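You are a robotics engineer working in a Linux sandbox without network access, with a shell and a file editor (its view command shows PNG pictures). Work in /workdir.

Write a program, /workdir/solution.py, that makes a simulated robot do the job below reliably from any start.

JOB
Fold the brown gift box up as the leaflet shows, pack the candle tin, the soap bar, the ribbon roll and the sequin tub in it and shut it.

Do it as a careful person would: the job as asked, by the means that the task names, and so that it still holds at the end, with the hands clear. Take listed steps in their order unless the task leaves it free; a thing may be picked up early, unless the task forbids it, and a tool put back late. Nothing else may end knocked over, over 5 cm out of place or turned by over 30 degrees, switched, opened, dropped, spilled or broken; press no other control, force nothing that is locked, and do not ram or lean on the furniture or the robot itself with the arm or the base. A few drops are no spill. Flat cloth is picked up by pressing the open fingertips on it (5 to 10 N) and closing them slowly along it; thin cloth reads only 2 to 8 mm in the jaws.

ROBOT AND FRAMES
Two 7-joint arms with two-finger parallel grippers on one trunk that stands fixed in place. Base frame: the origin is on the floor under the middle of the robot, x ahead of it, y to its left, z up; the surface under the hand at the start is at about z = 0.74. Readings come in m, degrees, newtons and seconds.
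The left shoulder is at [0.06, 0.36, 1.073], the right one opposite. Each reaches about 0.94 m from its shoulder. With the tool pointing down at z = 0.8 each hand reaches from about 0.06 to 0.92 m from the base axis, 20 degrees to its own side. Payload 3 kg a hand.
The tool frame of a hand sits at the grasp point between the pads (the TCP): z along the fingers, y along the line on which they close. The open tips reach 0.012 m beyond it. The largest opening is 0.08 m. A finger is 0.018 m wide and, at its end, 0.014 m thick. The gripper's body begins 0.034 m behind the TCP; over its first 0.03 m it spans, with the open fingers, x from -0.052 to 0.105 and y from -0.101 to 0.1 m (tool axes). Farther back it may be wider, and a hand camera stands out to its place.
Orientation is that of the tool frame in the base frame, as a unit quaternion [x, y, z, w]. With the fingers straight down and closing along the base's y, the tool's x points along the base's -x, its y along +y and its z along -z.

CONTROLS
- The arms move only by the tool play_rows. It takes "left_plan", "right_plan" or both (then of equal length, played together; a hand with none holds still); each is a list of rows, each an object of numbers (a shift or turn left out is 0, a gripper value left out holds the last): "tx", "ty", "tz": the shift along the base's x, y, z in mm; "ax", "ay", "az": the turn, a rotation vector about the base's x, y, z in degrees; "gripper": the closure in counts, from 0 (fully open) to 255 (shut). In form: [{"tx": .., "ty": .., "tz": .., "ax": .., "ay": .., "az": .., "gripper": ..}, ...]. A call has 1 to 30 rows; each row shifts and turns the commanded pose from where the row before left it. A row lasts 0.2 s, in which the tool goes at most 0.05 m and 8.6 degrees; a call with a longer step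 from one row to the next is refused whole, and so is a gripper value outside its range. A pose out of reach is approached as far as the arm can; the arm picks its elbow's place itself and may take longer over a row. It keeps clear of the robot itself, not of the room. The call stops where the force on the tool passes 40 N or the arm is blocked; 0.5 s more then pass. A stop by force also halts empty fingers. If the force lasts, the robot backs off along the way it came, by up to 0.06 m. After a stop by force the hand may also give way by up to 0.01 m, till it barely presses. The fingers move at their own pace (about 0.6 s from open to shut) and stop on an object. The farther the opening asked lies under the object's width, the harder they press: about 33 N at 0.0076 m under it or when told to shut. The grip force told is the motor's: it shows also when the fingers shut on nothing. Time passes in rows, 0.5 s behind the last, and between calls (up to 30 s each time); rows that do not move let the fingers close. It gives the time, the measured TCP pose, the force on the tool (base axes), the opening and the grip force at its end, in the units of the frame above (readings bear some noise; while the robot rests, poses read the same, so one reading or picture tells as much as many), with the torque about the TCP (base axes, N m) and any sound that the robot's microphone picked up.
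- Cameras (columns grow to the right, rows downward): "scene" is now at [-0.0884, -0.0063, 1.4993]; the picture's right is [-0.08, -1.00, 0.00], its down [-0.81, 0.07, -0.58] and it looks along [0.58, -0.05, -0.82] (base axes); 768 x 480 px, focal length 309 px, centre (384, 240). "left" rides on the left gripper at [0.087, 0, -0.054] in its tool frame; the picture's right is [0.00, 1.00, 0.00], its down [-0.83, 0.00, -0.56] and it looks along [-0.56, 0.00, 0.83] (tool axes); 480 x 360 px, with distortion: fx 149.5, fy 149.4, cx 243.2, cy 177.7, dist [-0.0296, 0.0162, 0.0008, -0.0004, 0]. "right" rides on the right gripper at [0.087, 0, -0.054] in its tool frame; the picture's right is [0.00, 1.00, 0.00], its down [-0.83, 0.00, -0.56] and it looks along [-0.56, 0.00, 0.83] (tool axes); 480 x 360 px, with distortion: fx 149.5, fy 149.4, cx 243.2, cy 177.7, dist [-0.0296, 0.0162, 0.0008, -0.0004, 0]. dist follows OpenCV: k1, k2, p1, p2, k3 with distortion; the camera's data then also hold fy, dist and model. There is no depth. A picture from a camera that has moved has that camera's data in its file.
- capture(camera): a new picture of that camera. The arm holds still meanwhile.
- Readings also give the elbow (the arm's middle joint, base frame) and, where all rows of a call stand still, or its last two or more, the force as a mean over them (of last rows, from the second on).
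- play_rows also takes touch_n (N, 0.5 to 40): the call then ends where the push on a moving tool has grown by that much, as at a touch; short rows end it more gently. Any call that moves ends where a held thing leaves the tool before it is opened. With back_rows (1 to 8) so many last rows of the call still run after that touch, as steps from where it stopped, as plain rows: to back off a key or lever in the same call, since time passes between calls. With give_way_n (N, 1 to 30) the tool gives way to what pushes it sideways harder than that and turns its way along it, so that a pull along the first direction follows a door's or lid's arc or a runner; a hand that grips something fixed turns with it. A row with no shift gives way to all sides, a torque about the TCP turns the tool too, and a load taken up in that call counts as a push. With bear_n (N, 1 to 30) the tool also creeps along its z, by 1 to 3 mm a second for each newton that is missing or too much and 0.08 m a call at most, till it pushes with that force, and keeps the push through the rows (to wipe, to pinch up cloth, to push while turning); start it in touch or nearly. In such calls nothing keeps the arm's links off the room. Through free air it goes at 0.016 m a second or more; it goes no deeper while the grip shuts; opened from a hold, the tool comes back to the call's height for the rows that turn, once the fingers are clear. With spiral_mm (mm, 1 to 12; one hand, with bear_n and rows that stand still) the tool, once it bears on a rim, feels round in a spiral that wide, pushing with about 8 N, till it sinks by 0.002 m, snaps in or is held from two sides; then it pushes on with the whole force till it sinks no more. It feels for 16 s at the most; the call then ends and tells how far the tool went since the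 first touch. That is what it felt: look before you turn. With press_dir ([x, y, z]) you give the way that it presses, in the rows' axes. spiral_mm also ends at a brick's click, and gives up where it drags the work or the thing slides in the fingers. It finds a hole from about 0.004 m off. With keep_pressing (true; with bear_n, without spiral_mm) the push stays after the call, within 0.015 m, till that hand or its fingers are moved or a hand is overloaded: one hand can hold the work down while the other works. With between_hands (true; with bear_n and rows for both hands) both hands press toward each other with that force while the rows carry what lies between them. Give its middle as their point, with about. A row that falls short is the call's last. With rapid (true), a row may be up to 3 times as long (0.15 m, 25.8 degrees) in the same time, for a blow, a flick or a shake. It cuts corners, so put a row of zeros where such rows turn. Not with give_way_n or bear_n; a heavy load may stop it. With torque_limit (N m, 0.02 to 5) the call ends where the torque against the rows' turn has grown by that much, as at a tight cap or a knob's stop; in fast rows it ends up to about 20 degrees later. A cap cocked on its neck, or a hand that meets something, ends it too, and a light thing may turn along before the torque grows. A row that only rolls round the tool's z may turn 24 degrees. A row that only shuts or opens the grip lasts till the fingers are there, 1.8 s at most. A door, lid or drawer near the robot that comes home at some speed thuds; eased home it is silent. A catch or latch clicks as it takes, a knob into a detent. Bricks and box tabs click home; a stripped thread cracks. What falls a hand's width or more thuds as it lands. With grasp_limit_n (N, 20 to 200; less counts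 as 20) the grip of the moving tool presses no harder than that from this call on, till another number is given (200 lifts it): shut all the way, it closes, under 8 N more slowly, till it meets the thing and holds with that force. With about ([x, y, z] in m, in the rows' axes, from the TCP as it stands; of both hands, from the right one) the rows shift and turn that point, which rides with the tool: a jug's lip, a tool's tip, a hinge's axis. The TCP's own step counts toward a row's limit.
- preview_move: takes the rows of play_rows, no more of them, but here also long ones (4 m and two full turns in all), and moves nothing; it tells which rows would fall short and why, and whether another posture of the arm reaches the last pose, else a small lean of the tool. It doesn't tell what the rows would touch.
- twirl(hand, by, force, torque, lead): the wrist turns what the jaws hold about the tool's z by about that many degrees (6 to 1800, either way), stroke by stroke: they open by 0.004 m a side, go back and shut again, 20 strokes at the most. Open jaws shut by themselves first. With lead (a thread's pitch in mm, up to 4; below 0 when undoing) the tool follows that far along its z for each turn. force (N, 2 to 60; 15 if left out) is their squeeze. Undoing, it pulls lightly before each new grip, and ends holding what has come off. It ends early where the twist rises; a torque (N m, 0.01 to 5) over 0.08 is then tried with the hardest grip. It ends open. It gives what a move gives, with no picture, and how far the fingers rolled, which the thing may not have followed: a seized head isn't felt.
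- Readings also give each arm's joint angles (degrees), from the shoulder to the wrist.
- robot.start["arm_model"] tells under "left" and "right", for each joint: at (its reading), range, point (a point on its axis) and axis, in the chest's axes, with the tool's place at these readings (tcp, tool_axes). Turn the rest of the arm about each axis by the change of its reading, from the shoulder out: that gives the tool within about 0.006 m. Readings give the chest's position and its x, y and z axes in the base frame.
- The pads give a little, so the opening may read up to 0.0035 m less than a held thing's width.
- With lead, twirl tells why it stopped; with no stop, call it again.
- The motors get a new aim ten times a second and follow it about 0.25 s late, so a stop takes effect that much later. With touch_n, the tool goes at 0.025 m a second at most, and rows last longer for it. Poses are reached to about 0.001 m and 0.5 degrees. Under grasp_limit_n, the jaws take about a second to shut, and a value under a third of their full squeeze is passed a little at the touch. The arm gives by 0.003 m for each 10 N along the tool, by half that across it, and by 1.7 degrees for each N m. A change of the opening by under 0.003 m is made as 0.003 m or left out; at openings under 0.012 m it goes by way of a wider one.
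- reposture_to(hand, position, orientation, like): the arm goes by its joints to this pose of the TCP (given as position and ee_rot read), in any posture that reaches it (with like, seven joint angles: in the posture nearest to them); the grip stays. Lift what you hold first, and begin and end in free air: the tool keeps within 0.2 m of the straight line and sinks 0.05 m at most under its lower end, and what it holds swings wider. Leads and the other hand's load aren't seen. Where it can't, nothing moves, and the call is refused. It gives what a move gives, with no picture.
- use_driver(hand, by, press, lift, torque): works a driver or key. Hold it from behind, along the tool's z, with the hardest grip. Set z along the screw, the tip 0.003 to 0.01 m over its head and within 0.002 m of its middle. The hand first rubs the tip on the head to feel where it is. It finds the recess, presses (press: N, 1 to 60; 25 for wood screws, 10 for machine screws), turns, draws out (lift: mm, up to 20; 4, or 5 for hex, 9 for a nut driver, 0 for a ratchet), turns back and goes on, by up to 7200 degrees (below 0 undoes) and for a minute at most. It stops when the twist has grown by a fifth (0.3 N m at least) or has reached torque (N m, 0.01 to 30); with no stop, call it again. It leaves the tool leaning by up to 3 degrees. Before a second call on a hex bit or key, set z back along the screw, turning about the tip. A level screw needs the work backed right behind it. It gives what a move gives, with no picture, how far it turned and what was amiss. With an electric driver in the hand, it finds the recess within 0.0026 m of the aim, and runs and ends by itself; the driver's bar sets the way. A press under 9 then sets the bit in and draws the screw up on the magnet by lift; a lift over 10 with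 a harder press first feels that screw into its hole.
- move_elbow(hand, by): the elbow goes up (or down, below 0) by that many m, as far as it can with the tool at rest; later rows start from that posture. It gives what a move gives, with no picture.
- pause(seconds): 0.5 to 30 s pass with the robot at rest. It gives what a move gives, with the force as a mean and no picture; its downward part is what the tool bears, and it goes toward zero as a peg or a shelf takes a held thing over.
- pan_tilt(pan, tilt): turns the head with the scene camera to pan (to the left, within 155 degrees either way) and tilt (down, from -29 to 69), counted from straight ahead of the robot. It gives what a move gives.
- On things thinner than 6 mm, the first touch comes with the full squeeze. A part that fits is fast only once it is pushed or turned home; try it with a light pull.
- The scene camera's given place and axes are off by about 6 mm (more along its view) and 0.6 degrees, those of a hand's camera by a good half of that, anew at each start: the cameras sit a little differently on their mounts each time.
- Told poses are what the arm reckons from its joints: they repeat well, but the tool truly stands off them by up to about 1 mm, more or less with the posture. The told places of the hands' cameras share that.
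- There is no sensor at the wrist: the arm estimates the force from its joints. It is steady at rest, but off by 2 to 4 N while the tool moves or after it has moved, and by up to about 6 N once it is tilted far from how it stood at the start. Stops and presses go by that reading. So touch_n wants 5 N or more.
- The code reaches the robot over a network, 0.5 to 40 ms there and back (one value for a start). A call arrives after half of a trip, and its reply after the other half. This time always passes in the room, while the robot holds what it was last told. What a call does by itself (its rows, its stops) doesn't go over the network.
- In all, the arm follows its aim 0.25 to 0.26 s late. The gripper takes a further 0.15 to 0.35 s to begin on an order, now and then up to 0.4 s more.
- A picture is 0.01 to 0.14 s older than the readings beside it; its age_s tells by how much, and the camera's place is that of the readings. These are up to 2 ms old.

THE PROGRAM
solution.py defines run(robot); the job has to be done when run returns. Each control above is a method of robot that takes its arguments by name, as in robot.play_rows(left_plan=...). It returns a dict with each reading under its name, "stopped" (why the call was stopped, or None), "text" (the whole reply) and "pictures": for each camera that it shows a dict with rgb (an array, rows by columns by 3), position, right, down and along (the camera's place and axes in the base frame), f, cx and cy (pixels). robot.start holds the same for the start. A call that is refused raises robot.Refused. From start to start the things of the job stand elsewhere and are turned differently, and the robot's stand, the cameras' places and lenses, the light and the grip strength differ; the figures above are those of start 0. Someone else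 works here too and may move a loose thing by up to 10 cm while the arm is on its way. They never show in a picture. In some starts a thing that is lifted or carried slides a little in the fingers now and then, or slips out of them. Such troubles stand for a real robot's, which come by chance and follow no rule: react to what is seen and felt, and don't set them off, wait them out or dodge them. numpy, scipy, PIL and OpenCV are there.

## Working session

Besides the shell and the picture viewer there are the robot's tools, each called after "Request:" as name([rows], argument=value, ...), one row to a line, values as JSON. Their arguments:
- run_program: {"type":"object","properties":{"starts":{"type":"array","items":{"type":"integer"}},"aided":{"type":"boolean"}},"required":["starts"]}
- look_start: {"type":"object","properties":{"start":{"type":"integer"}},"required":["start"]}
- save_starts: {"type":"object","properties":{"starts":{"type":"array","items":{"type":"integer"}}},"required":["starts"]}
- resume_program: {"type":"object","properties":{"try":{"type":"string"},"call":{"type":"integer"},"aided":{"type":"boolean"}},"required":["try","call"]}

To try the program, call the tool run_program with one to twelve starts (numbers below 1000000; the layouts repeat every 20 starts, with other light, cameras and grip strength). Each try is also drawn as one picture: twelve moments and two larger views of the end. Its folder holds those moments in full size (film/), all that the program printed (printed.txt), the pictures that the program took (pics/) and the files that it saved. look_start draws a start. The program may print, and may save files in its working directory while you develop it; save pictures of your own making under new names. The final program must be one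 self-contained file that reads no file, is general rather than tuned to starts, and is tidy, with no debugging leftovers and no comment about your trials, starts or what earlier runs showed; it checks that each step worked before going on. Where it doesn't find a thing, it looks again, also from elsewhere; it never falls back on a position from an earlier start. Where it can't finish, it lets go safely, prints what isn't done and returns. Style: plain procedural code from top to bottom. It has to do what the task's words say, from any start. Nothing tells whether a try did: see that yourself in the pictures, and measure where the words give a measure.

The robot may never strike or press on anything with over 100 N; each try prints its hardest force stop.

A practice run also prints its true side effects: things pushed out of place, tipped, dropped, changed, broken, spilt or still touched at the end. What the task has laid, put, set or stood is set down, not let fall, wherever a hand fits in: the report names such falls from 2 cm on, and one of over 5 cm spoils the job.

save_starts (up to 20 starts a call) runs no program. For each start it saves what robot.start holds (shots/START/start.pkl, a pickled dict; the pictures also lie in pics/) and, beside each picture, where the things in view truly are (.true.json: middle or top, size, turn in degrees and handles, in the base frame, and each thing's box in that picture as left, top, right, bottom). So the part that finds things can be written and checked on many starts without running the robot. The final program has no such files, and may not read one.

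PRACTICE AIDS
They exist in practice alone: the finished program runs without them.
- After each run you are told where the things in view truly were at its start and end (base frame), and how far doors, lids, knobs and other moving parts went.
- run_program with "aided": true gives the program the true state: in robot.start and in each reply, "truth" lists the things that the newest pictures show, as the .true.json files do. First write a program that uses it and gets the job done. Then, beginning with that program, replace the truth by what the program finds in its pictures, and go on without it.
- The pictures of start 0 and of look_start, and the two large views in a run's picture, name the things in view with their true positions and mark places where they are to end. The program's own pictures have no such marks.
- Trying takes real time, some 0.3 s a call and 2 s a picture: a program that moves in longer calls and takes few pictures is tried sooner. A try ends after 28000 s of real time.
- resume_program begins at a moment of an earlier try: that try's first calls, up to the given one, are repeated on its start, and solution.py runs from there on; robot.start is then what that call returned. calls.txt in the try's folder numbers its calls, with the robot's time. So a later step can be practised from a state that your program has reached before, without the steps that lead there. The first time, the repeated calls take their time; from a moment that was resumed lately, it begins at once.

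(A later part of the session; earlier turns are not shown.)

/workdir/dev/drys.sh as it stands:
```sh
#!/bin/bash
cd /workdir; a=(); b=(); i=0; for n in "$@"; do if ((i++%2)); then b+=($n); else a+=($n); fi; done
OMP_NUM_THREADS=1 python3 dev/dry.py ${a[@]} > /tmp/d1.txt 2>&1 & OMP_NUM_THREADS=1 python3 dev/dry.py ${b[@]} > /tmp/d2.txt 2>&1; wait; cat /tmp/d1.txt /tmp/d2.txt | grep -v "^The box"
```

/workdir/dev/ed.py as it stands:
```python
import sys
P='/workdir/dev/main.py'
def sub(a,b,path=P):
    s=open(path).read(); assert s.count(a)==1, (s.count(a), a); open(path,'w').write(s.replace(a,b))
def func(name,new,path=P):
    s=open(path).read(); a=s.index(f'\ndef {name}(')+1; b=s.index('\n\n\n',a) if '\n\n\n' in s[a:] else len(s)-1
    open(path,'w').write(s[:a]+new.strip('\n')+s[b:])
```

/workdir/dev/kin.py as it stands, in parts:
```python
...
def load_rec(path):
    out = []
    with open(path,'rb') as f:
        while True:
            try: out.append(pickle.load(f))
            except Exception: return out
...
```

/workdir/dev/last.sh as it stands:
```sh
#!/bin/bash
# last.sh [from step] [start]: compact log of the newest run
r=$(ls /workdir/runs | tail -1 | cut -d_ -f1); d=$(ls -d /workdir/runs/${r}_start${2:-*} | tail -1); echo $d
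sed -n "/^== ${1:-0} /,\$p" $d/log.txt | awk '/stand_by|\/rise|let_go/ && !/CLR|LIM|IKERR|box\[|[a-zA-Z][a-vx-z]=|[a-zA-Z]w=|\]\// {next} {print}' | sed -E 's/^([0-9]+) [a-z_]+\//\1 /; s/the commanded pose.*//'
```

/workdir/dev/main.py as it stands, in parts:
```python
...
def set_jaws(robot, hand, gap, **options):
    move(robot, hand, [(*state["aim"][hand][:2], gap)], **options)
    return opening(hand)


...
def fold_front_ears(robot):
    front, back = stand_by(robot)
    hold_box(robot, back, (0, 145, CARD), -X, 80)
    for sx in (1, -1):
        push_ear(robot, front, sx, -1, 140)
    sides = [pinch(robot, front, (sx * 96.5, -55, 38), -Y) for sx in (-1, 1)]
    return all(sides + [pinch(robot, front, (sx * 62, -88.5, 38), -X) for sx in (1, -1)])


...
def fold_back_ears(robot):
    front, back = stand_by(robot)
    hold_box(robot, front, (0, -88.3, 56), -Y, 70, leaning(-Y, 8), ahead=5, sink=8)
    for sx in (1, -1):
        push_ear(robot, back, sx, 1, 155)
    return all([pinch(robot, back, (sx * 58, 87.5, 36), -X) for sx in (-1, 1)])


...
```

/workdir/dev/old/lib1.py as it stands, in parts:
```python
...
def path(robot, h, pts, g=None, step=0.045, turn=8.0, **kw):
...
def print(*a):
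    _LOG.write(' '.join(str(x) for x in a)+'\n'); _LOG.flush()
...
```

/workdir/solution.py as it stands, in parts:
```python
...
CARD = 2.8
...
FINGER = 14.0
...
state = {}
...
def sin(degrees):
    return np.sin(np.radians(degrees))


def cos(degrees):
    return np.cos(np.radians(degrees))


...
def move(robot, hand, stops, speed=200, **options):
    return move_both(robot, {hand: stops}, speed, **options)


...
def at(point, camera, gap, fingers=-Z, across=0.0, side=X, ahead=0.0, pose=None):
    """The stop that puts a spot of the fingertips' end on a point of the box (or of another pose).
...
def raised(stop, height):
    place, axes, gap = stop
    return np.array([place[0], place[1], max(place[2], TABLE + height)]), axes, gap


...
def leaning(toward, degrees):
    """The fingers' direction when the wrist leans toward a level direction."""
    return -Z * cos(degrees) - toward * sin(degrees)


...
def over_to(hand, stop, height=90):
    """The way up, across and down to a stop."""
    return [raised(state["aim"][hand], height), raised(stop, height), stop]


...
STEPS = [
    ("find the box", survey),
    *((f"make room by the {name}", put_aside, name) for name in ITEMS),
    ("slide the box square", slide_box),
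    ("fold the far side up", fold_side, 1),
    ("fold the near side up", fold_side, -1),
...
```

```bash
cd /workdir && for r in 012 018 022 028; do echo "--- $r"; grep -n -i "ear\|nudge\|held\|hold" runs/${r}_start8/log.txt | cut -c1-230 | head -9; done; grep -n "fold_ear(" -B8 -A2 runs/028_start8/solution.py | tail -24
```

```text
--- 012
1:hold t=6.8 l [  0.8 166.8  16.4] F[-7.7  1.7 18.5] w=79.7  | box [ 0.6 -0.6  2. ] -1 0
19:ear 90 t=39.5 r [ 57.4 -99.5  46.3] F[ 0.  -0.9 -0.1] w=0.0 Rs=5 | box [-0.4 -0.4  2. ] -2 0
20:ear bent t=41.0 r [ 66.7 -57.5  46.3] F[-0.6 -1.9  0.3] w=0.0 Rs=5 | box [-0.4 -0.4  2. ] -2 0
21:ear done t=42.8 r [  58.6 -105.    90.7] F[-0.  -1.7 -1.9] w=0.0  | box [-0.4 -0.4  2. ] -2 0
22:ear 90 t=47.6 r [-58.2 -99.6  45.6] F[-0.7 -1.3  0.8] w=0.0  | box [-0.1 -0.6  2. ] -2 0
23:ear bent t=49.3 r [-67.7 -58.   46. ] F[ 0.4 -0.8 -0.2] w=0.0  | box [-0.1 -0.6  2. ] -2 0
24:ear done t=51.2 r [ -59.3 -104.8   90.8] F[ 0.2 -1.  -0.9] w=0.0  | box [-0.1 -0.6  2. ] -2 0
--- 018
1:hold t=6.1 l [ 0.4 69.1 14.6] F[-2.7  3.6  7. ] w=80.0  | box [ 0.6 -0.6  1. ] -1 0
6:hold t=13.7 l [-29.9  68.8  14.4] F[-8.3  6.8 27.3] w=80.0  | box [ 0.9 -1.1  1. ] -1 0
22:hold t=41.0 l [31.2 69.1 14.3] F[-6.9  6.7 23.8] w=80.0 Rbe=-8 Rfe=-8 Rs=75 | box [ 0.9 -0.7  1. ] -1 0
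39:ear 90 t=70.4 r [  66.  -124.    46.7] F[-0.2 -0.2  0.3] w=0.0 Rbe=-8 Rfe=12 Rs=79 | box [-27.   27.9   1. ] -9 0 CLR 20 8.18 8.19
41:ear bent t=72.4 r [ 68.8 -57.5  47.3] F[-0.8 -3.4  7. ] w=0.0 Rbe=-8 Rfe=25 Rs=88 | box [-30.4  60.9   1. ] -4 0 CLR 3 8.18 8.19
43:ear done t=74.1 r [  59.3 -102.7   89.4] F[ 0.4 -1.6  0.1] w=0.0 Rbe=-8 Rfe=13 Rs=75 | box [-35.4  58.8   1. ] -6 0 CLR 4 8.18 8.19
46:ear 90 t=79.1 r [-56.7 -97.3  44.7] F[-0.3 -1.7  0.3] w=0.0 Rbe=-8 Rfe=13 Rs=75 | box [-34.4  58.8   1. ] -6 0
48:ear bent t=80.6 r [-66.7 -56.3  44.3] F[ 1.1 -2.1  0.4] w=0.0 Rbe=-8 Rfe=13 Rs=75 | box [-34.4  58.8   1. ] -6 0 CLR 10 8.18 8.3
50:ear done t=82.5 r [ -58.3 -102.6   89.6] F[ 0.7 -0.3 -1.3] w=0.0 Rbe=-8 Rfe=13 Rs=75 | box [-34.4  58.8   1. ] -6 0 CLR 18 8.18 8.3
--- 022
1:hold t=4.7 r [ 49.4 -20.3  15.6] F[-0.3  0.5  7.9] w=0.0  | box [ 0.6 -0.6  1. ] -1 0
2:hold t=7.5 l [ 49.8 249.9  14.5] F[-1.5  1.6  5.7] w=0.0  | box [-0.4 -0.6  1. ] -1 0
4:hold t=17.5 l [-24.4  70.3  14.3] F[ 0.   2.5 19.5] w=80.0  | box [ 0.1 -0.6  1. ] 0 0
12:hold t=46.3 l [25.7 70.3 14.5] F[-1.6  1.5 18.7] w=80.0 Rs=79 | box [-0.3  0.2  1. ] -1 0
17:hold t=68.1 l [  0.4 100.5  14.5] F[ 0.4  3.1 13.4] w=80.0 Lbe=-2 Lfe=-2 Rs=79 | box [ 0.7 -0.4  1. ] 0 0
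18:ear 90 t=73.2 r [ 56.6 -99.2  36.1] F[ 0.  -4.9 -0.1] w=0.0 Lbe=-2 Ls=80 Rfe=91 Rs=92 | box [-3.9  2.5  1. ] -1 0
19:ear bent t=78.1 r [ 71.  -49.4  36.6] F[-0.7 -0.8  0.6] w=0.0 Lbe=-2 Ls=80 Rfe=166 Rs=71 | box [-3.9  2.5  1. ] -1 0 CLR 27 8.18 8.17
20:ear done t=80.1 r [  58.  -102.2   89.7] F[ 1.9 -0.7  0.4] w=0.0 Lbe=-2 Ls=80 Rfe=94 Rs=71 | box [-3.9  2.5  1. ] -1 0 CLR 31 8.18 8.20
21:ear 90 t=85.6 r [-58.5 -97.8  37. ] F[ 0.3 -2.1  1.1] w=0.0 Lbe=-2 Lfe=89 Ls=91 Rfe=94 | box [-2.9  1.5  1. ] -1 0 LIM 10 r4
--- 028
1:hold t=197.3 r [  0.9 -85.3  68.7] F[ 2.1 -1.1 20.3] w=69.8 Lbe=-2 Ls=89 Rs=89 fw=90 in=90 top=90 | box [-0.2  0.1  2. ] -1 0 CLR 26 8.18 8.18
2:ear 90 t=202.4 l [60.1 97.5 47. ] F[0.1 2.4 0.8] w=0.0 Lfe=90 Ls=89 Rbe=92 Rfe=90 Rs=89 fw=90 in=90 top=90 | box [-0.2  0.1  2. ] -1 0
3:ear bent t=207.0 l [65.8 56.  46.8] F[-2.7  0.5 -0.3] w=0.0 Lbe=-2 Lfe=90 Ls=89 Rbe=161 Rfe=90 Rs=89 fw=90 in=90 top=90 | box [-0.2  0.1  2. ] -1 0
4:ear done t=208.7 l [ 61.3 102.   99.8] F[-0.5  0.4  0.2] w=0.0 Lfe=90 Ls=89 Rbe=91 Rfe=90 Rs=89 fw=90 in=90 top=90 | box [-0.2  0.1  2. ] -1 0
5:ear 90 t=214.0 l [-55.7  97.2  47. ] F[ 0.1  2.6 -1. ] w=0.0 Lbe=93 Lfe=90 Ls=89 Rbe=91 Rfe=90 Rs=89 fw=90 in=90 top=90 | box [-0.2  0.1  2. ] -1 0
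6:ear bent t=218.5 l [-61.9  56.4  46.7] F[-1.1  1.4  0.6] w=0.0 Lbe=155 Lfe=90 Ls=89 Rbe=91 Rfe=90 Rs=89 fw=90 in=90 top=90 | box [-0.2  0.1  2. ] -1 0
7:ear done t=220.3 l [-57.3 102.4  99.5] F[-0.7  2.1 -0.7] w=0.0 Lbe=87 Lfe=90 Ls=89 Rbe=91 Rfe=90 Rs=89 fw=90 in=90 top=90 | box [-0.2  0.1  2. ] -1 0
9:hold t=228.4 r [  0.6 140.2  16.4] F[-0.6 -3.2 15.6] w=79.7 Lbe=87 Ls=89 Rbe=91 Rs=89 in=90 | box [ 0.4 -0.6  2. ] -1 0 CLR 38 8.19 8.18
294-    offset = lift_edge(robot, hand, arc, out, 7, overhangs)
295-    way = [corner(length * cos(a) + CARD / 2, length * sin(a) - 10, a) for a in (75, 90)]
296-    way += [corner((length - 10) * cos(a) + CARD / 2 * sin(a), (length - 10) * sin(a) + CARD / 2 * (1 - cos(a)), a) for a in np.linspace(105, final, 4)]
297-    way = [shifted(stop, offset) for stop in way]
298-    move(robot, hand, way + way[-1:] * 18, speed=50); rep('bent', hand)
299-    move(robot, hand, way[-2:-5:-1] + [corner(8, length - 10, 105), corner(8, 78, 105)], speed=80); rep('done', hand)
300-
301-
302:def fold_ear(robot, hand, sx, sy, final=168):
303-    hinge = np.array([sx * 100, sy * 88.0, 25.0])
304-    out, along = sx * X, sy * Y
--
360-
361-def run(robot):
362-    begin(robot); snap(robot, 'right', 'left'); frame_from_truth()
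363-    A, B = 'left', 'right'
364-    move(robot, A, [raised(state['aim'][A], 120), at((0,150,120), Y, 0)])
365-    hold(robot, B, at((0,-88.3,56), -Y, 70, leaning(-Y, 8), ahead=5), sink=8, height=90)
366-    snap(robot, 'left')
367-    for sx in (1, -1):
368:        fold_ear(robot, A, sx, 1, 155)
369-    move(robot, A, [at((0,330,120), Y, 0)]); rep('away')
370-    move(robot, B, [raised(state['aim'][B], 100), at((0,100,100), -X, 80)])
```

```bash
cd /workdir && ls runs/044_start8/pics | tail -6; dev/py - <<'E'
import cv2, glob, numpy as np
f = sorted(glob.glob('/workdir/runs/044_start8/pics/*.png'))[-3:-1]
cv2.imwrite('/tmp/o.png', cv2.resize(np.hstack([cv2.imread(x) for x in f]), None, fx=1.5, fy=1.5, interpolation=cv2.INTER_CUBIC))
E
```

```text
170_left.json
170_left.png
171_right.json
171_right.png
172_scene.json
172_scene.png
```

View /tmp/o.png

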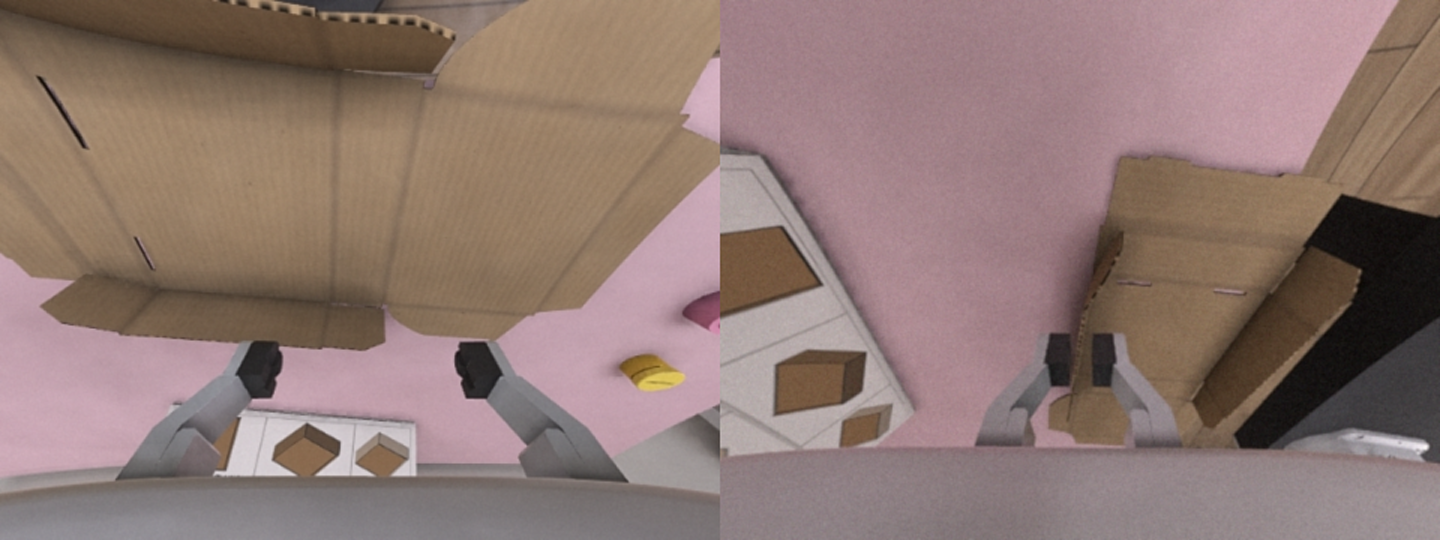

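```bash
cd /workdir && cat > dev/build.py <<'E'
"""build.py [until=K] [maxfails=N] [resume=TRY:STEP] [exp=FILE]"""
import sys, pickle, base64, zlib; sys.path.insert(0,'/workdir/dev')
from kin import load_rec
s = ''.join(open(f'/workdir/dev/{n}.py').read() for n in ('main','kin','dbg'))
for a in sys.argv[1:]:
    k, v = a.split('=')
    if k == 'resume':
        t, step = v.split(':'); r = [r for r in load_rec(f'/workdir/runs/{t}/rec.pkl') if r['kind']=='step' and r['k']==int(step)][0]
        s += f"D.update(first={step}, n={r['n']}, saved={base64.b64encode(zlib.compress(pickle.dumps(r['state'])))!r})\n"; print('resume', t, 'call', r['n'])
    elif k == 'exp': s += open(v).read() + "\nSTEPS[:] = [(s[0], globals()[s[1].__name__], *s[2:]) for s in STEPS]\n"
    else: s += f"D[{k!r}] = {v}\n"
open('/workdir/solution.py','w').write(s)
E
cat > /tmp/e.py <<'E'
def push_ear(robot, hand, sx, sy, final):
    hinge = np.array([sx * 100, sy * 88.0, 20.0])
    out, along = sx * X, sy * Y
    def push(angle):
        ray = along * cos(angle) - out * sin(angle)
        normal = out * cos(angle) + along * sin(angle)
        point = hinge + 42 * ray + normal * (CARD / 2 + FINGER * abs(normal[0]) + 9 * abs(normal[1]))
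        return at(point, along, 0, leaning(out, 14 * cos(angle)))
    move(robot, hand, over_to(hand, push(-30)))
    for a in range(-5, 100, 5):
        move(robot, hand, [push(a)], speed=60)
        if np.linalg.norm(state['reading'][hand+'_force']) > 22: break
    move(robot, hand, [push(-10), raised(push(-10), 90)], speed=100)
    if sx < 0: raise Enough
E
python3 dev/build.py resume=044_start8:8 exp=/tmp/e.py
```

```text
resume 044_start8 call 122
```

Request:
resume_program(try="044_start8", call=122, aided=true)

```text
start 8: the program ran to its end; ended at 240 s after 49 calls; force stops 0; side effects: fair box back is still touched; fair box lid is still touched; picture: runs/045_start8/film.png
truly, at the start (base frame, m): brown gift box middle [0.542, -0.087, 0.741], turned -1.0 degrees; candle tin middle [0.615, -0.406, 0.753], turned -20.0 degrees; brown gift box inside top [0.542, -0.085, 0.743], turned -1.0 degrees; soap bar middle [0.544, -0.508, 0.752], turned -123.0 degrees; ribbon roll middle [0.587, 0.372, 0.75], turned 12.0 degrees; sequin tub middle [0.688, 0.34, 0.752], turned -95.0 degrees; brown gift box lid flap middle [0.548, 0.253, 0.741], turned to 0.0 degrees (shut 90.0, open 0.0); brown gift box lid middle [0.546, 0.144, 0.741], turned to 0.0 degrees (shut 90.0, open 0.0); brown gift box inner wall middle [0.54, -0.264, 0.741], turned to -0.0 degrees (shut 90.0, open 0.0); brown gift box left lid wing middle [0.433, 0.15, 0.741], turned to 0.0 degrees (shut 90.0, open 0.0); brown gift box wall top middle [0.54, -0.235, 0.741], turned to -0.0 degrees (shut 90.0, open 0.0); brown gift box front wall middle [0.541, -0.205, 0.741], turned to -0.0 degrees (shut 90.0, open 0.0); brown gift box right lid wing middle [0.659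, 0.146, 0.741], turned to 0.0 degrees (shut 90.0, open 0.0); brown gift box back wall middle [0.544, 0.031, 0.741], turned to -0.0 degrees (shut 90.0, open 0.0); brown gift box left front ear middle [0.418, -0.202, 0.741], turned to -0.0 degrees (shut 90.0, open 0.0); brown gift box right front ear middle [0.664, -0.206, 0.741], turned to -0.0 degrees (shut 90.0, open 0.0)
truly, at the end (base frame, m): brown gift box middle [0.499, -0.026, 0.742], turned 0.0 degrees; brown gift box inside top [0.499, -0.024, 0.743], turned 0.0 degrees; ribbon roll middle [0.585, 0.485, 0.75], turned 13.0 degrees; sequin tub middle [0.693, 0.484, 0.752], turned -95.0 degrees; brown gift box back wall middle [0.499, 0.092, 0.741], turned to 0.0 degrees (shut 90.0, open 0.0); brown gift box left front ear middle [0.41, -0.141, 0.77], turned to 22.5 degrees (shut 90.0, open 0.0); brown gift box lid middle [0.499, 0.205, 0.741], turned to 0.0 degrees (shut 90.0, open 0.0); brown gift box left back ear middle [0.396, 0.091, 0.767], turned to -3.9 degrees (shut 90.0, open 0.0); brown gift box right back ear middle [0.601, 0.092, 0.768], turned to -0.7 degrees (shut 90.0, open 0.0); brown gift box left lid wing middle [0.386, 0.209, 0.742], turned to 0.1 degrees (shut 90.0, open 0.0); brown gift box left side middle [0.399, -0.026, 0.768], turned to 80.5 degrees (shut 90.0, open 0.0); brown gift box right lid wing middle [0.612, 0.209, 0.742], turned to 0.1 degrees (shut 90.0, open 0.0); brown gift box front wall middle [0.5, -0.144, 0.742], turned to -0.1 degrees (shut 90.0, open 0.0); brown gift box wall top middle [0.5, -0.174, 0.742], turned to 0.8 degrees (shut 90.0, open 0.0); brown gift box inner wall middle [0.5, -0.204, 0.743], turned to 1.3 degrees (shut 90.0, open 0.0); brown gift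 box right side middle [0.601, -0.026, 0.768], turned to 80.0 degrees (shut 90.0, open 0.0)
truly, parts that move: brown gift box lid flap turns from 90 (shut) to 0 (open) degrees: 0 at the start, 0 to 0 on the way, 0 at the end; brown gift box lid turns from 90 (shut) to 0 (open) degrees: 0 at the start, 0 to 0.3 on the way, 0 at the end; brown gift box inner wall turns from 90 (shut) to 0 (open) degrees: -0 at the start, -0 to 1.7 on the way, 1.3 at the end; brown gift box left lid wing turns from 90 (shut) to 0 (open) degrees: 0 at the start, 0 to 0.1 on the way, 0.1 at the end; brown gift box wall top turns from 90 (shut) to 0 (open) degrees: -0 at the start, -0 to 6.3 on the way, 0.8 at the end; brown gift box front wall turns from 90 (shut) to 0 (open) degrees: -0 at the start, -10.2 to -0 on the way, -0.1 at the end; brown gift box right lid wing turns from 90 (shut) to 0 (open) degrees: 0 at the start, 0 to 0.1 on the way, 0.1 at the end; brown gift box back wall turns from 90 (shut) to 0 (open) degrees: -0 at the start, -0 to 2 on the way, 0 at the end
```

```bash
cd /workdir && dev/last.sh 8
```

```text
/workdir/runs/045_start8
== 8 fold_front_ears
123 rise t=190 l [20.6 72.2 119.7] F[-1.7 0.3 -1.3] w=80.0 r [-96.1 -69.8 120.7] F[0.3 -0.6 -0.1] w=39.7 Lbe=-4 Lfe=-4 Ls=80 Rs=80 box[0.6 -0.5 0.6]
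  track moved 2.3 pose [497.8 -28.0 -0.3] err [-1.0 1.0 0.1] Lfe=-4 Ls=80
131 hold t=206 l [-1.1 144.7 22.8] F[-1.5 2.3 0.2] w=80.0
132 hold t=207 l [-1.5 145.3 14.4] F[-0.3 -0.4 19.0] w=80.0
  track moved 1.1 pose [497.8 -28.9 -0.4] err [-1.0 0.1 -0.1] Lbe=-4 Lfe=-4
134 push_ear t=210 r [139.4 -115.7 31.8] F[-1.0 -2.5 -0.1] w=0.0
135 push_ear t=212 r [122.6 -128.9 31.4] F[2.0 -0.2 -0.5] w=0.0 Rfe=2
136 push_ear t=212 r [118.3 -131.0 31.2] F[1.9 -0.9 0.1] w=0.0 Rfe=6 Rs=83
137 push_ear t=213 r [115.7 -132.1 31.5] F[1.2 0.5 -0.4] w=0.0 Rs=85
138 push_ear t=214 r [112.4 -133.0 31.1] F[1.9 -0.7 0.5] w=0.0 Rfe=8 Rs=88
139 push_ear t=214 r [109.1 -133.9 31.6] F[1.8 -1.1 -1.3] w=0.0 Rs=90
140 push_ear t=215 r [105.6 -134.2 31.6] F[2.6 0.2 -0.9] w=0.0 Rfe=13
141 push_ear t=216 r [101.7 -134.1 31.4] F[2.6 -0.8 0.3] w=0.0 Rfe=18 Rs=93
142 push_ear t=217 r [97.9 -134.0 31.5] F[1.9 -1.5 -2.0] w=0.0 Rfe=23
143 push_ear t=217 r [93.3 -133.9 31.8] F[2.7 -1.3 -1.6] w=0.0 Rfe=28
144 push_ear t=218 r [90.6 -132.6 32.2] F[5.6 -2.6 0.7] w=0.0 Rfe=32 Rs=95
145 push_ear t=219 r [86.3 -131.4 32.7] F[4.0 -3.5 3.1] w=0.0 Rfe=35 fw=-2 top=2
146 push_ear t=220 r [83.6 -130.3 33.6] F[5.4 -2.4 0.5] w=0.0 Rfe=38 Rs=97
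147 push_ear t=220 r [80.8 -129.6 34.2] F[7.5 -8.3 3.9] w=0.0 Rs=99 fw=-5 top=3 box[-1.2 0.6 -0.4]
148 push_ear t=221 r [77.4 -127.7 35.2] F[7.1 -11.1 5.2] w=0.0 Rfe=42 bw=2 fw=-7 tilt=2
149 push_ear t=222 r [74.7 -126.8 35.9] F[9.7 -14.1 5.3] w=0.0 Rs=101 fw=-9 in=2 top=5 tilt=2
150 push_ear t=223 r [72.7 -125.3 36.3] F[10.7 -21.1 9.6] w=0.0 box[-3.5 2.6 -1.0] tilt=2
151 push_ear t=225 r [126.9 -126.8 89.6] F[0.3 -1.6 0.8] w=0.0 Rfe=23 Rs=80 bw=-0 fw=0 top=1
152 push_ear t=227 r [-139.9 -116.1 30.9] F[-0.2 -1.3 -0.3] w=0.0
153 push_ear t=228 r [-123.1 -128.7 30.6] F[-0.3 -0.3 -0.1] w=0.0 Lfe=3 Ls=82
154 push_ear t=229 r [-118.9 -130.5 31.1] F[-0.6 -1.7 0.0] w=0.0 Lfe=5 Ls=85
155 push_ear t=230 r [-115.2 -131.9 30.8] F[-1.5 -1.3 -0.7] w=0.0 Lfe=8 Ls=87
156 push_ear t=230 r [-112.0 -132.9 31.0] F[-1.9 -1.5 -2.2] w=0.0 Ls=89
157 push_ear t=231 r [-108.5 -133.0 30.6] F[-1.2 -1.5 0.4] w=0.0 Lfe=12 Ls=92
158 push_ear t=232 r [-105.4 -134.7 30.8] F[-1.0 -0.6 -0.1] w=0.0 Lfe=15
159 push_ear t=232 r [-101.2 -134.4 31.0] F[-2.4 -0.7 -0.3] w=0.0 Lfe=20
160 push_ear t=233 r [-97.8 -133.8 30.4] F[-1.9 -0.4 -1.6] w=0.0 Lfe=24 Ls=93
161 push_ear t=234 r [-93.3 -134.0 30.6] F[-3.1 -0.6 -0.3] w=0.0 Lfe=29
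162 push_ear t=235 r [-88.8 -132.0 30.9] F[-1.6 -1.5 -0.1] w=0.0 Lfe=35
163 push_ear t=235 r [-85.6 -131.1 31.5] F[-5.3 -2.9 3.9] w=0.0 Lfe=38 Ls=95 fw=-2
164 push_ear t=236 r [-81.9 -129.3 31.8] F[-3.6 -2.9 1.9] w=0.0 Lfe=43
165 push_ear t=237 r [-78.4 -128.2 33.0] F[-6.8 -7.4 5.5] w=0.0 Lfe=45 Ls=97 fw=-4 top=3 box[-0.8 1.8 -0.1]
166 push_ear t=238 r [-75.1 -126.9 33.8] F[-8.6 -12.2 9.2] w=0.0 Ls=98 bw=2 fw=-6
167 push_ear t=238 r [-71.2 -125.2 34.5] F[-9.0 -17.9 11.3] w=0.0 Lfe=47 Ls=100 fw=-9 top=6 box[2.0 3.7 0.6] tilt=2
168 push_ear t=240 r [-126.9 -127.2 88.7] F[-1.3 -0.5 -2.0] w=0.0 Lfe=22 Ls=80 bw=0 fw=-0 top=1
== end {'bw': 0.0, 'Lfe': 22.5, 'lid': 0.0, 'Lbe': -3.9, 'Rbe': -0.7, 'Lw': 0.1, 'Ls': 80.5, 'Rw': 0.1, 'fw': -0.1, 'top': 0.8, 'in': 1.3, 'Rs': 80.0}
```

```bash
cd /workdir && dev/py - <<'E'
from ed import *
func('push_ear','''
def turn_ear(robot, hand, sx):
    """Turn a front ear between the jaws; a push would tip the loose side in and jam the ear on the card below."""
    fingers = leaning(sx * X, 7)

    def on_ear(angle, gap):
        ray = Rotation.from_rotvec(sx * angle * fingers, degrees=True).apply(-Y)
        return at((sx * 96.5, -88, CARD / 2) - 32 * fingers + 34 * ray, ray, gap, fingers)

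    move(robot, hand, over_to(hand, on_ear(0, 44)))
    if 1.5 < set_jaws(robot, hand, 0, grasp_limit_n=20) < 6:
        move(robot, hand, [on_ear(angle, 0) for angle in [*range(5, 101, 5), *[100] * 8, 90, 80, 70, 60]])
    set_jaws(robot, hand, 30, grasp_limit_n=200)


def push_ear(robot, hand, sx, sy, first, final):
    """Push an ear round, so far that it springs back to square."""
    hinge = np.array([sx * 100, sy * 88.0, 36.0])
    out, along = sx * X, sy * Y

    def push(angle):
        ray = along * cos(angle) - out * sin(angle)
        normal = out * cos(angle) + along * sin(angle)
        return at(hinge + 42 * ray + normal * (CARD / 2 + FINGER * abs(normal[0]) + 9 * abs(normal[1])), along, 0)

    move(robot, hand, over_to(hand, push(first)))
    move(robot, hand, [push(a) for a in np.linspace(first, final, 14)] + [push(final)] * 15, speed=60)
    move(robot, hand, [push(120), push(100), push(70), raised(push(70), 90)], speed=100)
''')
sub('''        push_ear(robot, front, sx, -1, 140)''','''        turn_ear(robot, front, sx)
        push_ear(robot, front, sx, -1, 15, 140)''')
sub("push_ear(robot, back, sx, 1, 155)","push_ear(robot, back, sx, 1, -30, 155)")
E
dev/drys.sh 8 7 | grep -v "LIM [3-8] .4"; python3 dev/build.py resume=044_start8:8
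```

```text
#### start 8 edge 394 t 609 calls 392
   12 fold_far_wing | CLR 12 5.7 6.4 | 236 crease/lift_edge
   14 raise_back_wall | CLR 23 8.18 8.18 | 281 stand_by/rise
#### start 7 edge 538 t 613 calls 392
   12 fold_far_wing | CLR 13 5.7 6.4 | 237 crease/lift_edge
   13 fold_flap | CLR 24 5.8 6.4 | 277 crease/pinch
   14 raise_back_wall | CLR 23 5.8 6.4 | 281 stand_by/rise
resume 044_start8 call 122
```

Request:
resume_program(try="044_start8", call=122, aided=true)

```text
start 8: the program ran to its end; ended at 321 s after 67 calls; force stops 1, the hardest at 40 N; side effects: none; picture: runs/046_start8/film.png
truly, at the start (base frame, m): brown gift box middle [0.542, -0.087, 0.741], turned -1.0 degrees; candle tin middle [0.615, -0.406, 0.753], turned -20.0 degrees; brown gift box inside top [0.542, -0.085, 0.743], turned -1.0 degrees; soap bar middle [0.544, -0.508, 0.752], turned -123.0 degrees; ribbon roll middle [0.587, 0.372, 0.75], turned 12.0 degrees; sequin tub middle [0.688, 0.34, 0.752], turned -95.0 degrees; brown gift box lid flap middle [0.548, 0.253, 0.741], turned to 0.0 degrees (shut 90.0, open 0.0); brown gift box lid middle [0.546, 0.144, 0.741], turned to 0.0 degrees (shut 90.0, open 0.0); brown gift box inner wall middle [0.54, -0.264, 0.741], turned to -0.0 degrees (shut 90.0, open 0.0); brown gift box left lid wing middle [0.433, 0.15, 0.741], turned to 0.0 degrees (shut 90.0, open 0.0); brown gift box wall top middle [0.54, -0.235, 0.741], turned to -0.0 degrees (shut 90.0, open 0.0); brown gift box front wall middle [0.541, -0.205, 0.741], turned to -0.0 degrees (shut 90.0, open 0.0); brown gift box right lid wing middle [0.659, 0.146, 0.741], turned to 0.0 degrees (shut 90.0, open 0.0); brown gift box back wall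 middle [0.544, 0.031, 0.741], turned to -0.0 degrees (shut 90.0, open 0.0); brown gift box left front ear middle [0.418, -0.202, 0.741], turned to -0.0 degrees (shut 90.0, open 0.0); brown gift box right front ear middle [0.664, -0.206, 0.741], turned to -0.0 degrees (shut 90.0, open 0.0)
truly, at the end (base frame, m): brown gift box middle [0.498, -0.027, 0.742], turned 0.0 degrees; candle tin middle [0.615, -0.406, 0.753], turned -20.0 degrees; brown gift box inside top [0.498, -0.026, 0.743], turned 0.0 degrees; soap bar middle [0.544, -0.508, 0.752], turned -123.0 degrees; ribbon roll middle [0.585, 0.485, 0.75], turned 13.0 degrees; sequin tub middle [0.693, 0.484, 0.752], turned -95.0 degrees; brown gift box left back ear middle [0.396, 0.091, 0.767], turned to -3.9 degrees (shut 90.0, open 0.0); brown gift box back wall middle [0.499, 0.091, 0.741], turned to -0.0 degrees (shut 90.0, open 0.0); brown gift box inner wall middle [0.497, -0.205, 0.742], turned to -1.2 degrees (shut 90.0, open 0.0); brown gift box wall top middle [0.497, -0.175, 0.742], turned to 0.9 degrees (shut 90.0, open 0.0); brown gift box left side middle [0.397, -0.027, 0.768], turned to 79.7 degrees (shut 90.0, open 0.0); brown gift box front wall middle [0.497, -0.146, 0.742], turned to 0.3 degrees (shut 90.0, open 0.0); brown gift box right front ear middle [0.571, -0.123, 0.773], turned to 76.5 degrees (shut 90.0, open 0.0); brown gift box right back ear middle [0.601, 0.09, 0.767], turned to -0.5 degrees (shut 90.0, open 0.0); brown gift box lid middle [0.499, 0.204, 0.741], turned to 0.0 degrees (shut 90.0, open 0.0); brown gift box left front ear middle [0.425, -0.122, 0.773], turned to 77.2 degrees (shut 90.0, open 0.0)
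truly, parts that move: brown gift box lid flap turns from 90 (shut) to 0 (open) degrees: 0 at the start, 0 to 0 on the way, 0 at the end; brown gift box lid turns from 90 (shut) to 0 (open) degrees: 0 at the start, 0 to 0 on the way, 0 at the end; brown gift box inner wall turns from 90 (shut) to 0 (open) degrees: -0 at the start, -1.2 to 14.2 on the way, -1.2 at the end; brown gift box left lid wing turns from 90 (shut) to 0 (open) degrees: 0 at the start, 0 to 0.1 on the way, 0.1 at the end; brown gift box wall top turns from 90 (shut) to 0 (open) degrees: -0 at the start, -0 to 16.5 on the way, 0.9 at the end; brown gift box front wall turns from 90 (shut) to 0 (open) degrees: -0 at the start, -0 to 14.6 on the way, 0.3 at the end; brown gift box right lid wing turns from 90 (shut) to 0 (open) degrees: 0 at the start, 0 to 0 on the way, 0 at the end; brown gift box back wall turns from 90 (shut) to 0 (open) degrees: -0 at the start, -0 to -0 on the way, -0 at the end
```

```bash
cd /workdir && dev/last.sh 8
```

```text
/workdir/runs/046_start8
== 8 fold_front_ears
123 rise t=190 l [20.6 72.2 119.7] F[-1.7 0.3 -1.3] w=80.0 r [-96.1 -69.8 120.7] F[0.3 -0.6 -0.1] w=39.7 Lbe=-4 Lfe=-4 Ls=80 Rs=80 box[0.6 -0.4 0.7]
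  track moved 1.7 pose [498.0 -28.6 -0.4] err [-0.8 0.5 0.1] Lfe=-4 Ls=80
131 hold t=206 l [-0.3 144.7 22.5] F[-0.4 1.7 -0.8] w=80.0
132 hold t=207 l [-0.5 144.9 14.4] F[-0.4 0.3 19.4] w=79.7
  track moved 0.6 pose [497.8 -28.9 -0.4] err [-0.9 0.2 -0.1] Lbe=-4 Lfe=-4
134 turn_ear t=210 r [102.7 -121.9 45.6] F[0.5 -1.5 -0.2] w=43.5
135 set_jaws t=213 r [102.4 -122.4 45.6] F[0.9 -1.1 0.9] w=2.9 Rs=83
136 turn_ear t=219 r [69.5 -88.7 49.7] F[1.1 -4.3 2.6] w=2.9 Rfe=90
137 turn_ear t=221 r [73.2 -105.6 48.9] F[0.9 -0.6 1.9] w=2.9 Rfe=60
138 set_jaws t=222 r [73.0 -105.6 49.1] F[-1.1 -0.3 0.3] w=29.8 Rfe=52 Rs=80
139 push_ear t=225 r [105.8 -133.3 48.1] F[1.2 -1.0 -0.9] w=0.0
140 push_ear t=232 r [59.7 -67.2 48.2] F[0.1 -3.0 0.6] w=0.0 Rfe=137 Rs=78
141 push_ear t=233 r [65.7 -116.0 90.0] F[-0.1 -1.2 -1.2] w=0.0 Rfe=76 Rs=76
142 turn_ear t=236 r [-101.9 -122.3 45.9] F[-0.5 -0.2 0.0] w=43.8
143 set_jaws t=238 r [-100.9 -121.9 45.5] F[-0.1 0.1 -1.2] w=2.9 Lfe=0 Ls=83
144 turn_ear t=245 r [-68.2 -88.5 49.3] F[-1.3 -4.1 0.5] w=2.9 Lfe=91
145 turn_ear t=247 r [-72.6 -105.4 48.7] F[-0.3 -4.5 1.4] w=2.9 Lfe=60
146 set_jaws t=248 r [-72.8 -105.5 48.9] F[-0.6 -2.4 -1.8] w=29.8 Lfe=52 Ls=81
147 push_ear t=251 r [-105.9 -133.2 48.2] F[0.9 0.5 -1.4] w=0.0
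148 push_ear t=257 r [-59.6 -68.2 48.5] F[1.0 -2.3 -0.3] w=0.0 Lfe=138
149 push_ear t=259 r [-65.9 -116.9 89.8] F[0.2 -1.0 -0.2] w=0.0 Lfe=77 Ls=76
150 pinch t=261 r [-96.5 -55.5 50.2] F[-0.2 -1.5 -0.4] w=56.0
151 set_jaws t=264 r [-96.5 -55.9 50.1] F[2.7 -0.8 1.6] w=2.6 Ls=89
152 set_jaws t=265 r [-96.6 -55.5 49.6] F[0.5 -1.7 -1.1] w=39.7 Ls=81
154 pinch t=268 r [96.5 -55.6 49.9] F[-0.8 -1.0 0.0] w=55.7
155 set_jaws t=271 r [96.5 -55.4 50.0] F[1.3 -0.5 -0.3] w=2.6 Rs=91
156 set_jaws t=272 r [96.3 -55.5 50.4] F[-1.2 -1.2 0.5] w=39.7 Rs=80
158 pinch t=276 r [61.9 -88.8 50.5] F[0.2 -2.3 -0.8] w=55.7
159 set_jaws t=279 r [61.6 -88.9 50.8] F[-2.2 -2.4 2.8] w=2.9 Rfe=90 Rs=79
160 set_jaws t=280 r [61.3 -89.2 50.8] F[0.9 -2.4 0.4] w=40.0 Rfe=76
162 pinch t=283 r [-62.3 -88.8 50.3] F[0.1 -2.7 0.6] w=56.0
163 set_jaws t=286 r [-61.8 -89.1 50.5] F[1.3 1.1 2.6] w=2.9 Lfe=90
164 set_jaws t=288 r [-62.6 -89.3 49.5] F[0.8 -0.8 -0.3] w=40.0 Lfe=77
== 9 roll_front_wall
  track moved 0.9 pose [497.5 -28.2 -0.4] err [-0.8 0.3 0.0] Lfe=77 Ls=80 Rfe=76
174 hold t=304 l [-45.4 104.6 23.1] F[-1.5 1.1 0.1] w=80.0
175 hold t=305 l [-45.4 104.7 14.6] F[-0.2 -0.8 22.3] w=80.0
  track moved 1.1 pose [498.3 -28.1 -0.5] err [-0.4 0.4 -0.2] Lbe=-4 Lfe=77 Ls=80
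177 lift_edge t=309 r [24.3 -245.7 20.1] F[-0.6 -1.4 0.2] w=43.8
178 lift_edge t=311 r [24.8 -246.6 13.6] F[-2.5 -3.5 7.0] w=43.8
179 lift_edge t=312 r [24.9 -238.2 14.0] F[0.6 -9.7 0.5] w=42.6
180 lift_edge t=313 r [25.0 -237.1 14.2] F[2.6 -13.6 0.7] w=42.2
181 lift_edge t=316 r [25.3 -220.2 67.3] F[0.8 -8.0 1.3] w=42.9 fw=15 in=14 top=16
182 lift_edge t=317 r [24.4 -222.9 66.1] F[-1.1 -3.2 0.6] w=43.8 fw=0 in=-1 top=1
  !! ['stopped in row 2 (left hand): the force on the tool passed its limit at 40 N (the readings are from after the stop); 
== TROUBLE a hand met something
== end {'Lbe': -3.9, 'bw': -0.0, 'in': -1.2, 'top': 0.9, 'Ls': 79.7, 'fw': 0.3, 'Rfe': 76.5, 'Rbe': -0.5, 'lid': 0.0, 'Lfe': 77.2}
```

```bash
cd /workdir && tail -12 runs/046_start8/calls.txt | cut -c1-300; grep -l "passed its limit" runs/*/log.txt; grep -h "passed its limit" runs/*/log.txt | cut -c1-110
```

```text
178 310.7 s play_rows
179 311.9 s play_rows
180 312.6 s play_rows
181 316.1 s play_rows
182 317.0 s play_rows
183 317.8 s play_rows
184 319.0 s play_rows
185 320.2 s play_rows
186 321.1 s play_rows
187 321.1 s capture
188 321.1 s capture
189 321.1 s capture
runs/007_start8/log.txt
runs/018_start8/log.txt
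runs/019_start8/log.txt
runs/021_start8/log.txt
runs/023_start8/log.txt
runs/024_start8/log.txt
runs/029_start8/log.txt
runs/034_start8/log.txt
runs/039_start8/log.txt
runs/043_start8/log.txt
runs/044_start8/log.txt
runs/046_start8/log.txt
STOP stopped in row 2 (left hand): the force on the tool passed its limit at 60 N (the readings are from after
  !! ['stops so far: 1, the hardest at 40 N', 'stopped in row 11 (left hand): the force on the tool passed its
  !! ['stops so far: 1, the hardest at 51 N', 'stopped in row 7 (left hand): the force on the tool passed its 
  !! ['stops so far: 2, the hardest at 54 N', 'stopped in row 11 (left hand): the force on the tool passed its
  !! ['stops so far: 3, the hardest at 54 N', 'stopped in row 12 (left hand): the force on the tool passed its
  !! ['stops so far: 1, the hardest at 40 N', 'stopped in row 8 (right hand): the force on the tool passed its
  !! ['stops so far: 2, the hardest at 40 N', 'stopped in row 3 (left hand): the force on the tool passed its 
  !! ['stopped in row 6 (left hand): the force on the tool passed its limit at 41 N (the readings are from aft
  !! ['stopped in row 2 (right hand): the force on the tool passed its limit at 53 N (the readings are from af
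  !! ['stopped in row 5 (right hand): the force on the tool passed its limit at 48 N (the readings are from af
  !! ['stopped in row 6 (right hand): the force on the tool passed its limit at 46 N (the readings are from af
  !! ['stopped in row 5 (left hand): the force on the tool passed its limit at 48 N (the readings are from aft
  !! ['stopped in row 4 (left hand): the force on the tool passed its limit at 45 N (the readings are from aft
  !! ['stopped in row 4 (left hand): the force on the tool passed its limit at 44 N (the readings are from aft
  !! ['stopped in row 6 (left hand): the force on the tool passed its limit at 53 N (the readings are from aft
  !! ['stopped in row 5 (left hand): the force on the tool passed its limit at 49 N (the readings are from aft
  !! ['stopped in row 4 (left hand): the force on the tool passed its limit at 47 N (the readings are from aft
  !! ['stopped in row 4 (left hand): the force on the tool passed its limit at 51 N (the readings are from aft
  !! ['stopped in row 4 (left hand): the force on the tool passed its limit at 48 N (the readings are from aft
  !! ['stopped in row 4 (left hand): the force on the tool passed its limit at 56 N (the readings are from aft
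  !! ['stopped in row 2 (left hand): the force on the tool passed its limit at 56 N (the readings are from aft
  !! ['stopped in row 4 (left hand): the force on the tool passed its limit at 53 N (the readings are from aft
  !! ['stopped in row 5 (left hand): the force on the tool passed its limit at 51 N (the readings are from aft
  !! ['stopped in row 5 (left hand): the force on the tool passed its limit at 49 N (the readings are from aft
  !! ['stopped in row 2 (left hand): the force on the tool passed its limit at 47 N (the readings are from aft
  !! ['stopped in row 14 (right hand): the force on the tool passed its limit at 46 N (the readings are from a
  !! ['stopped in row 14 (right hand): the force on the tool passed its limit at 46 N (the readings are from a
  !! ['stopped in row 2 (left hand): the force on the tool passed its limit at 40 N (the readings are from aft
```

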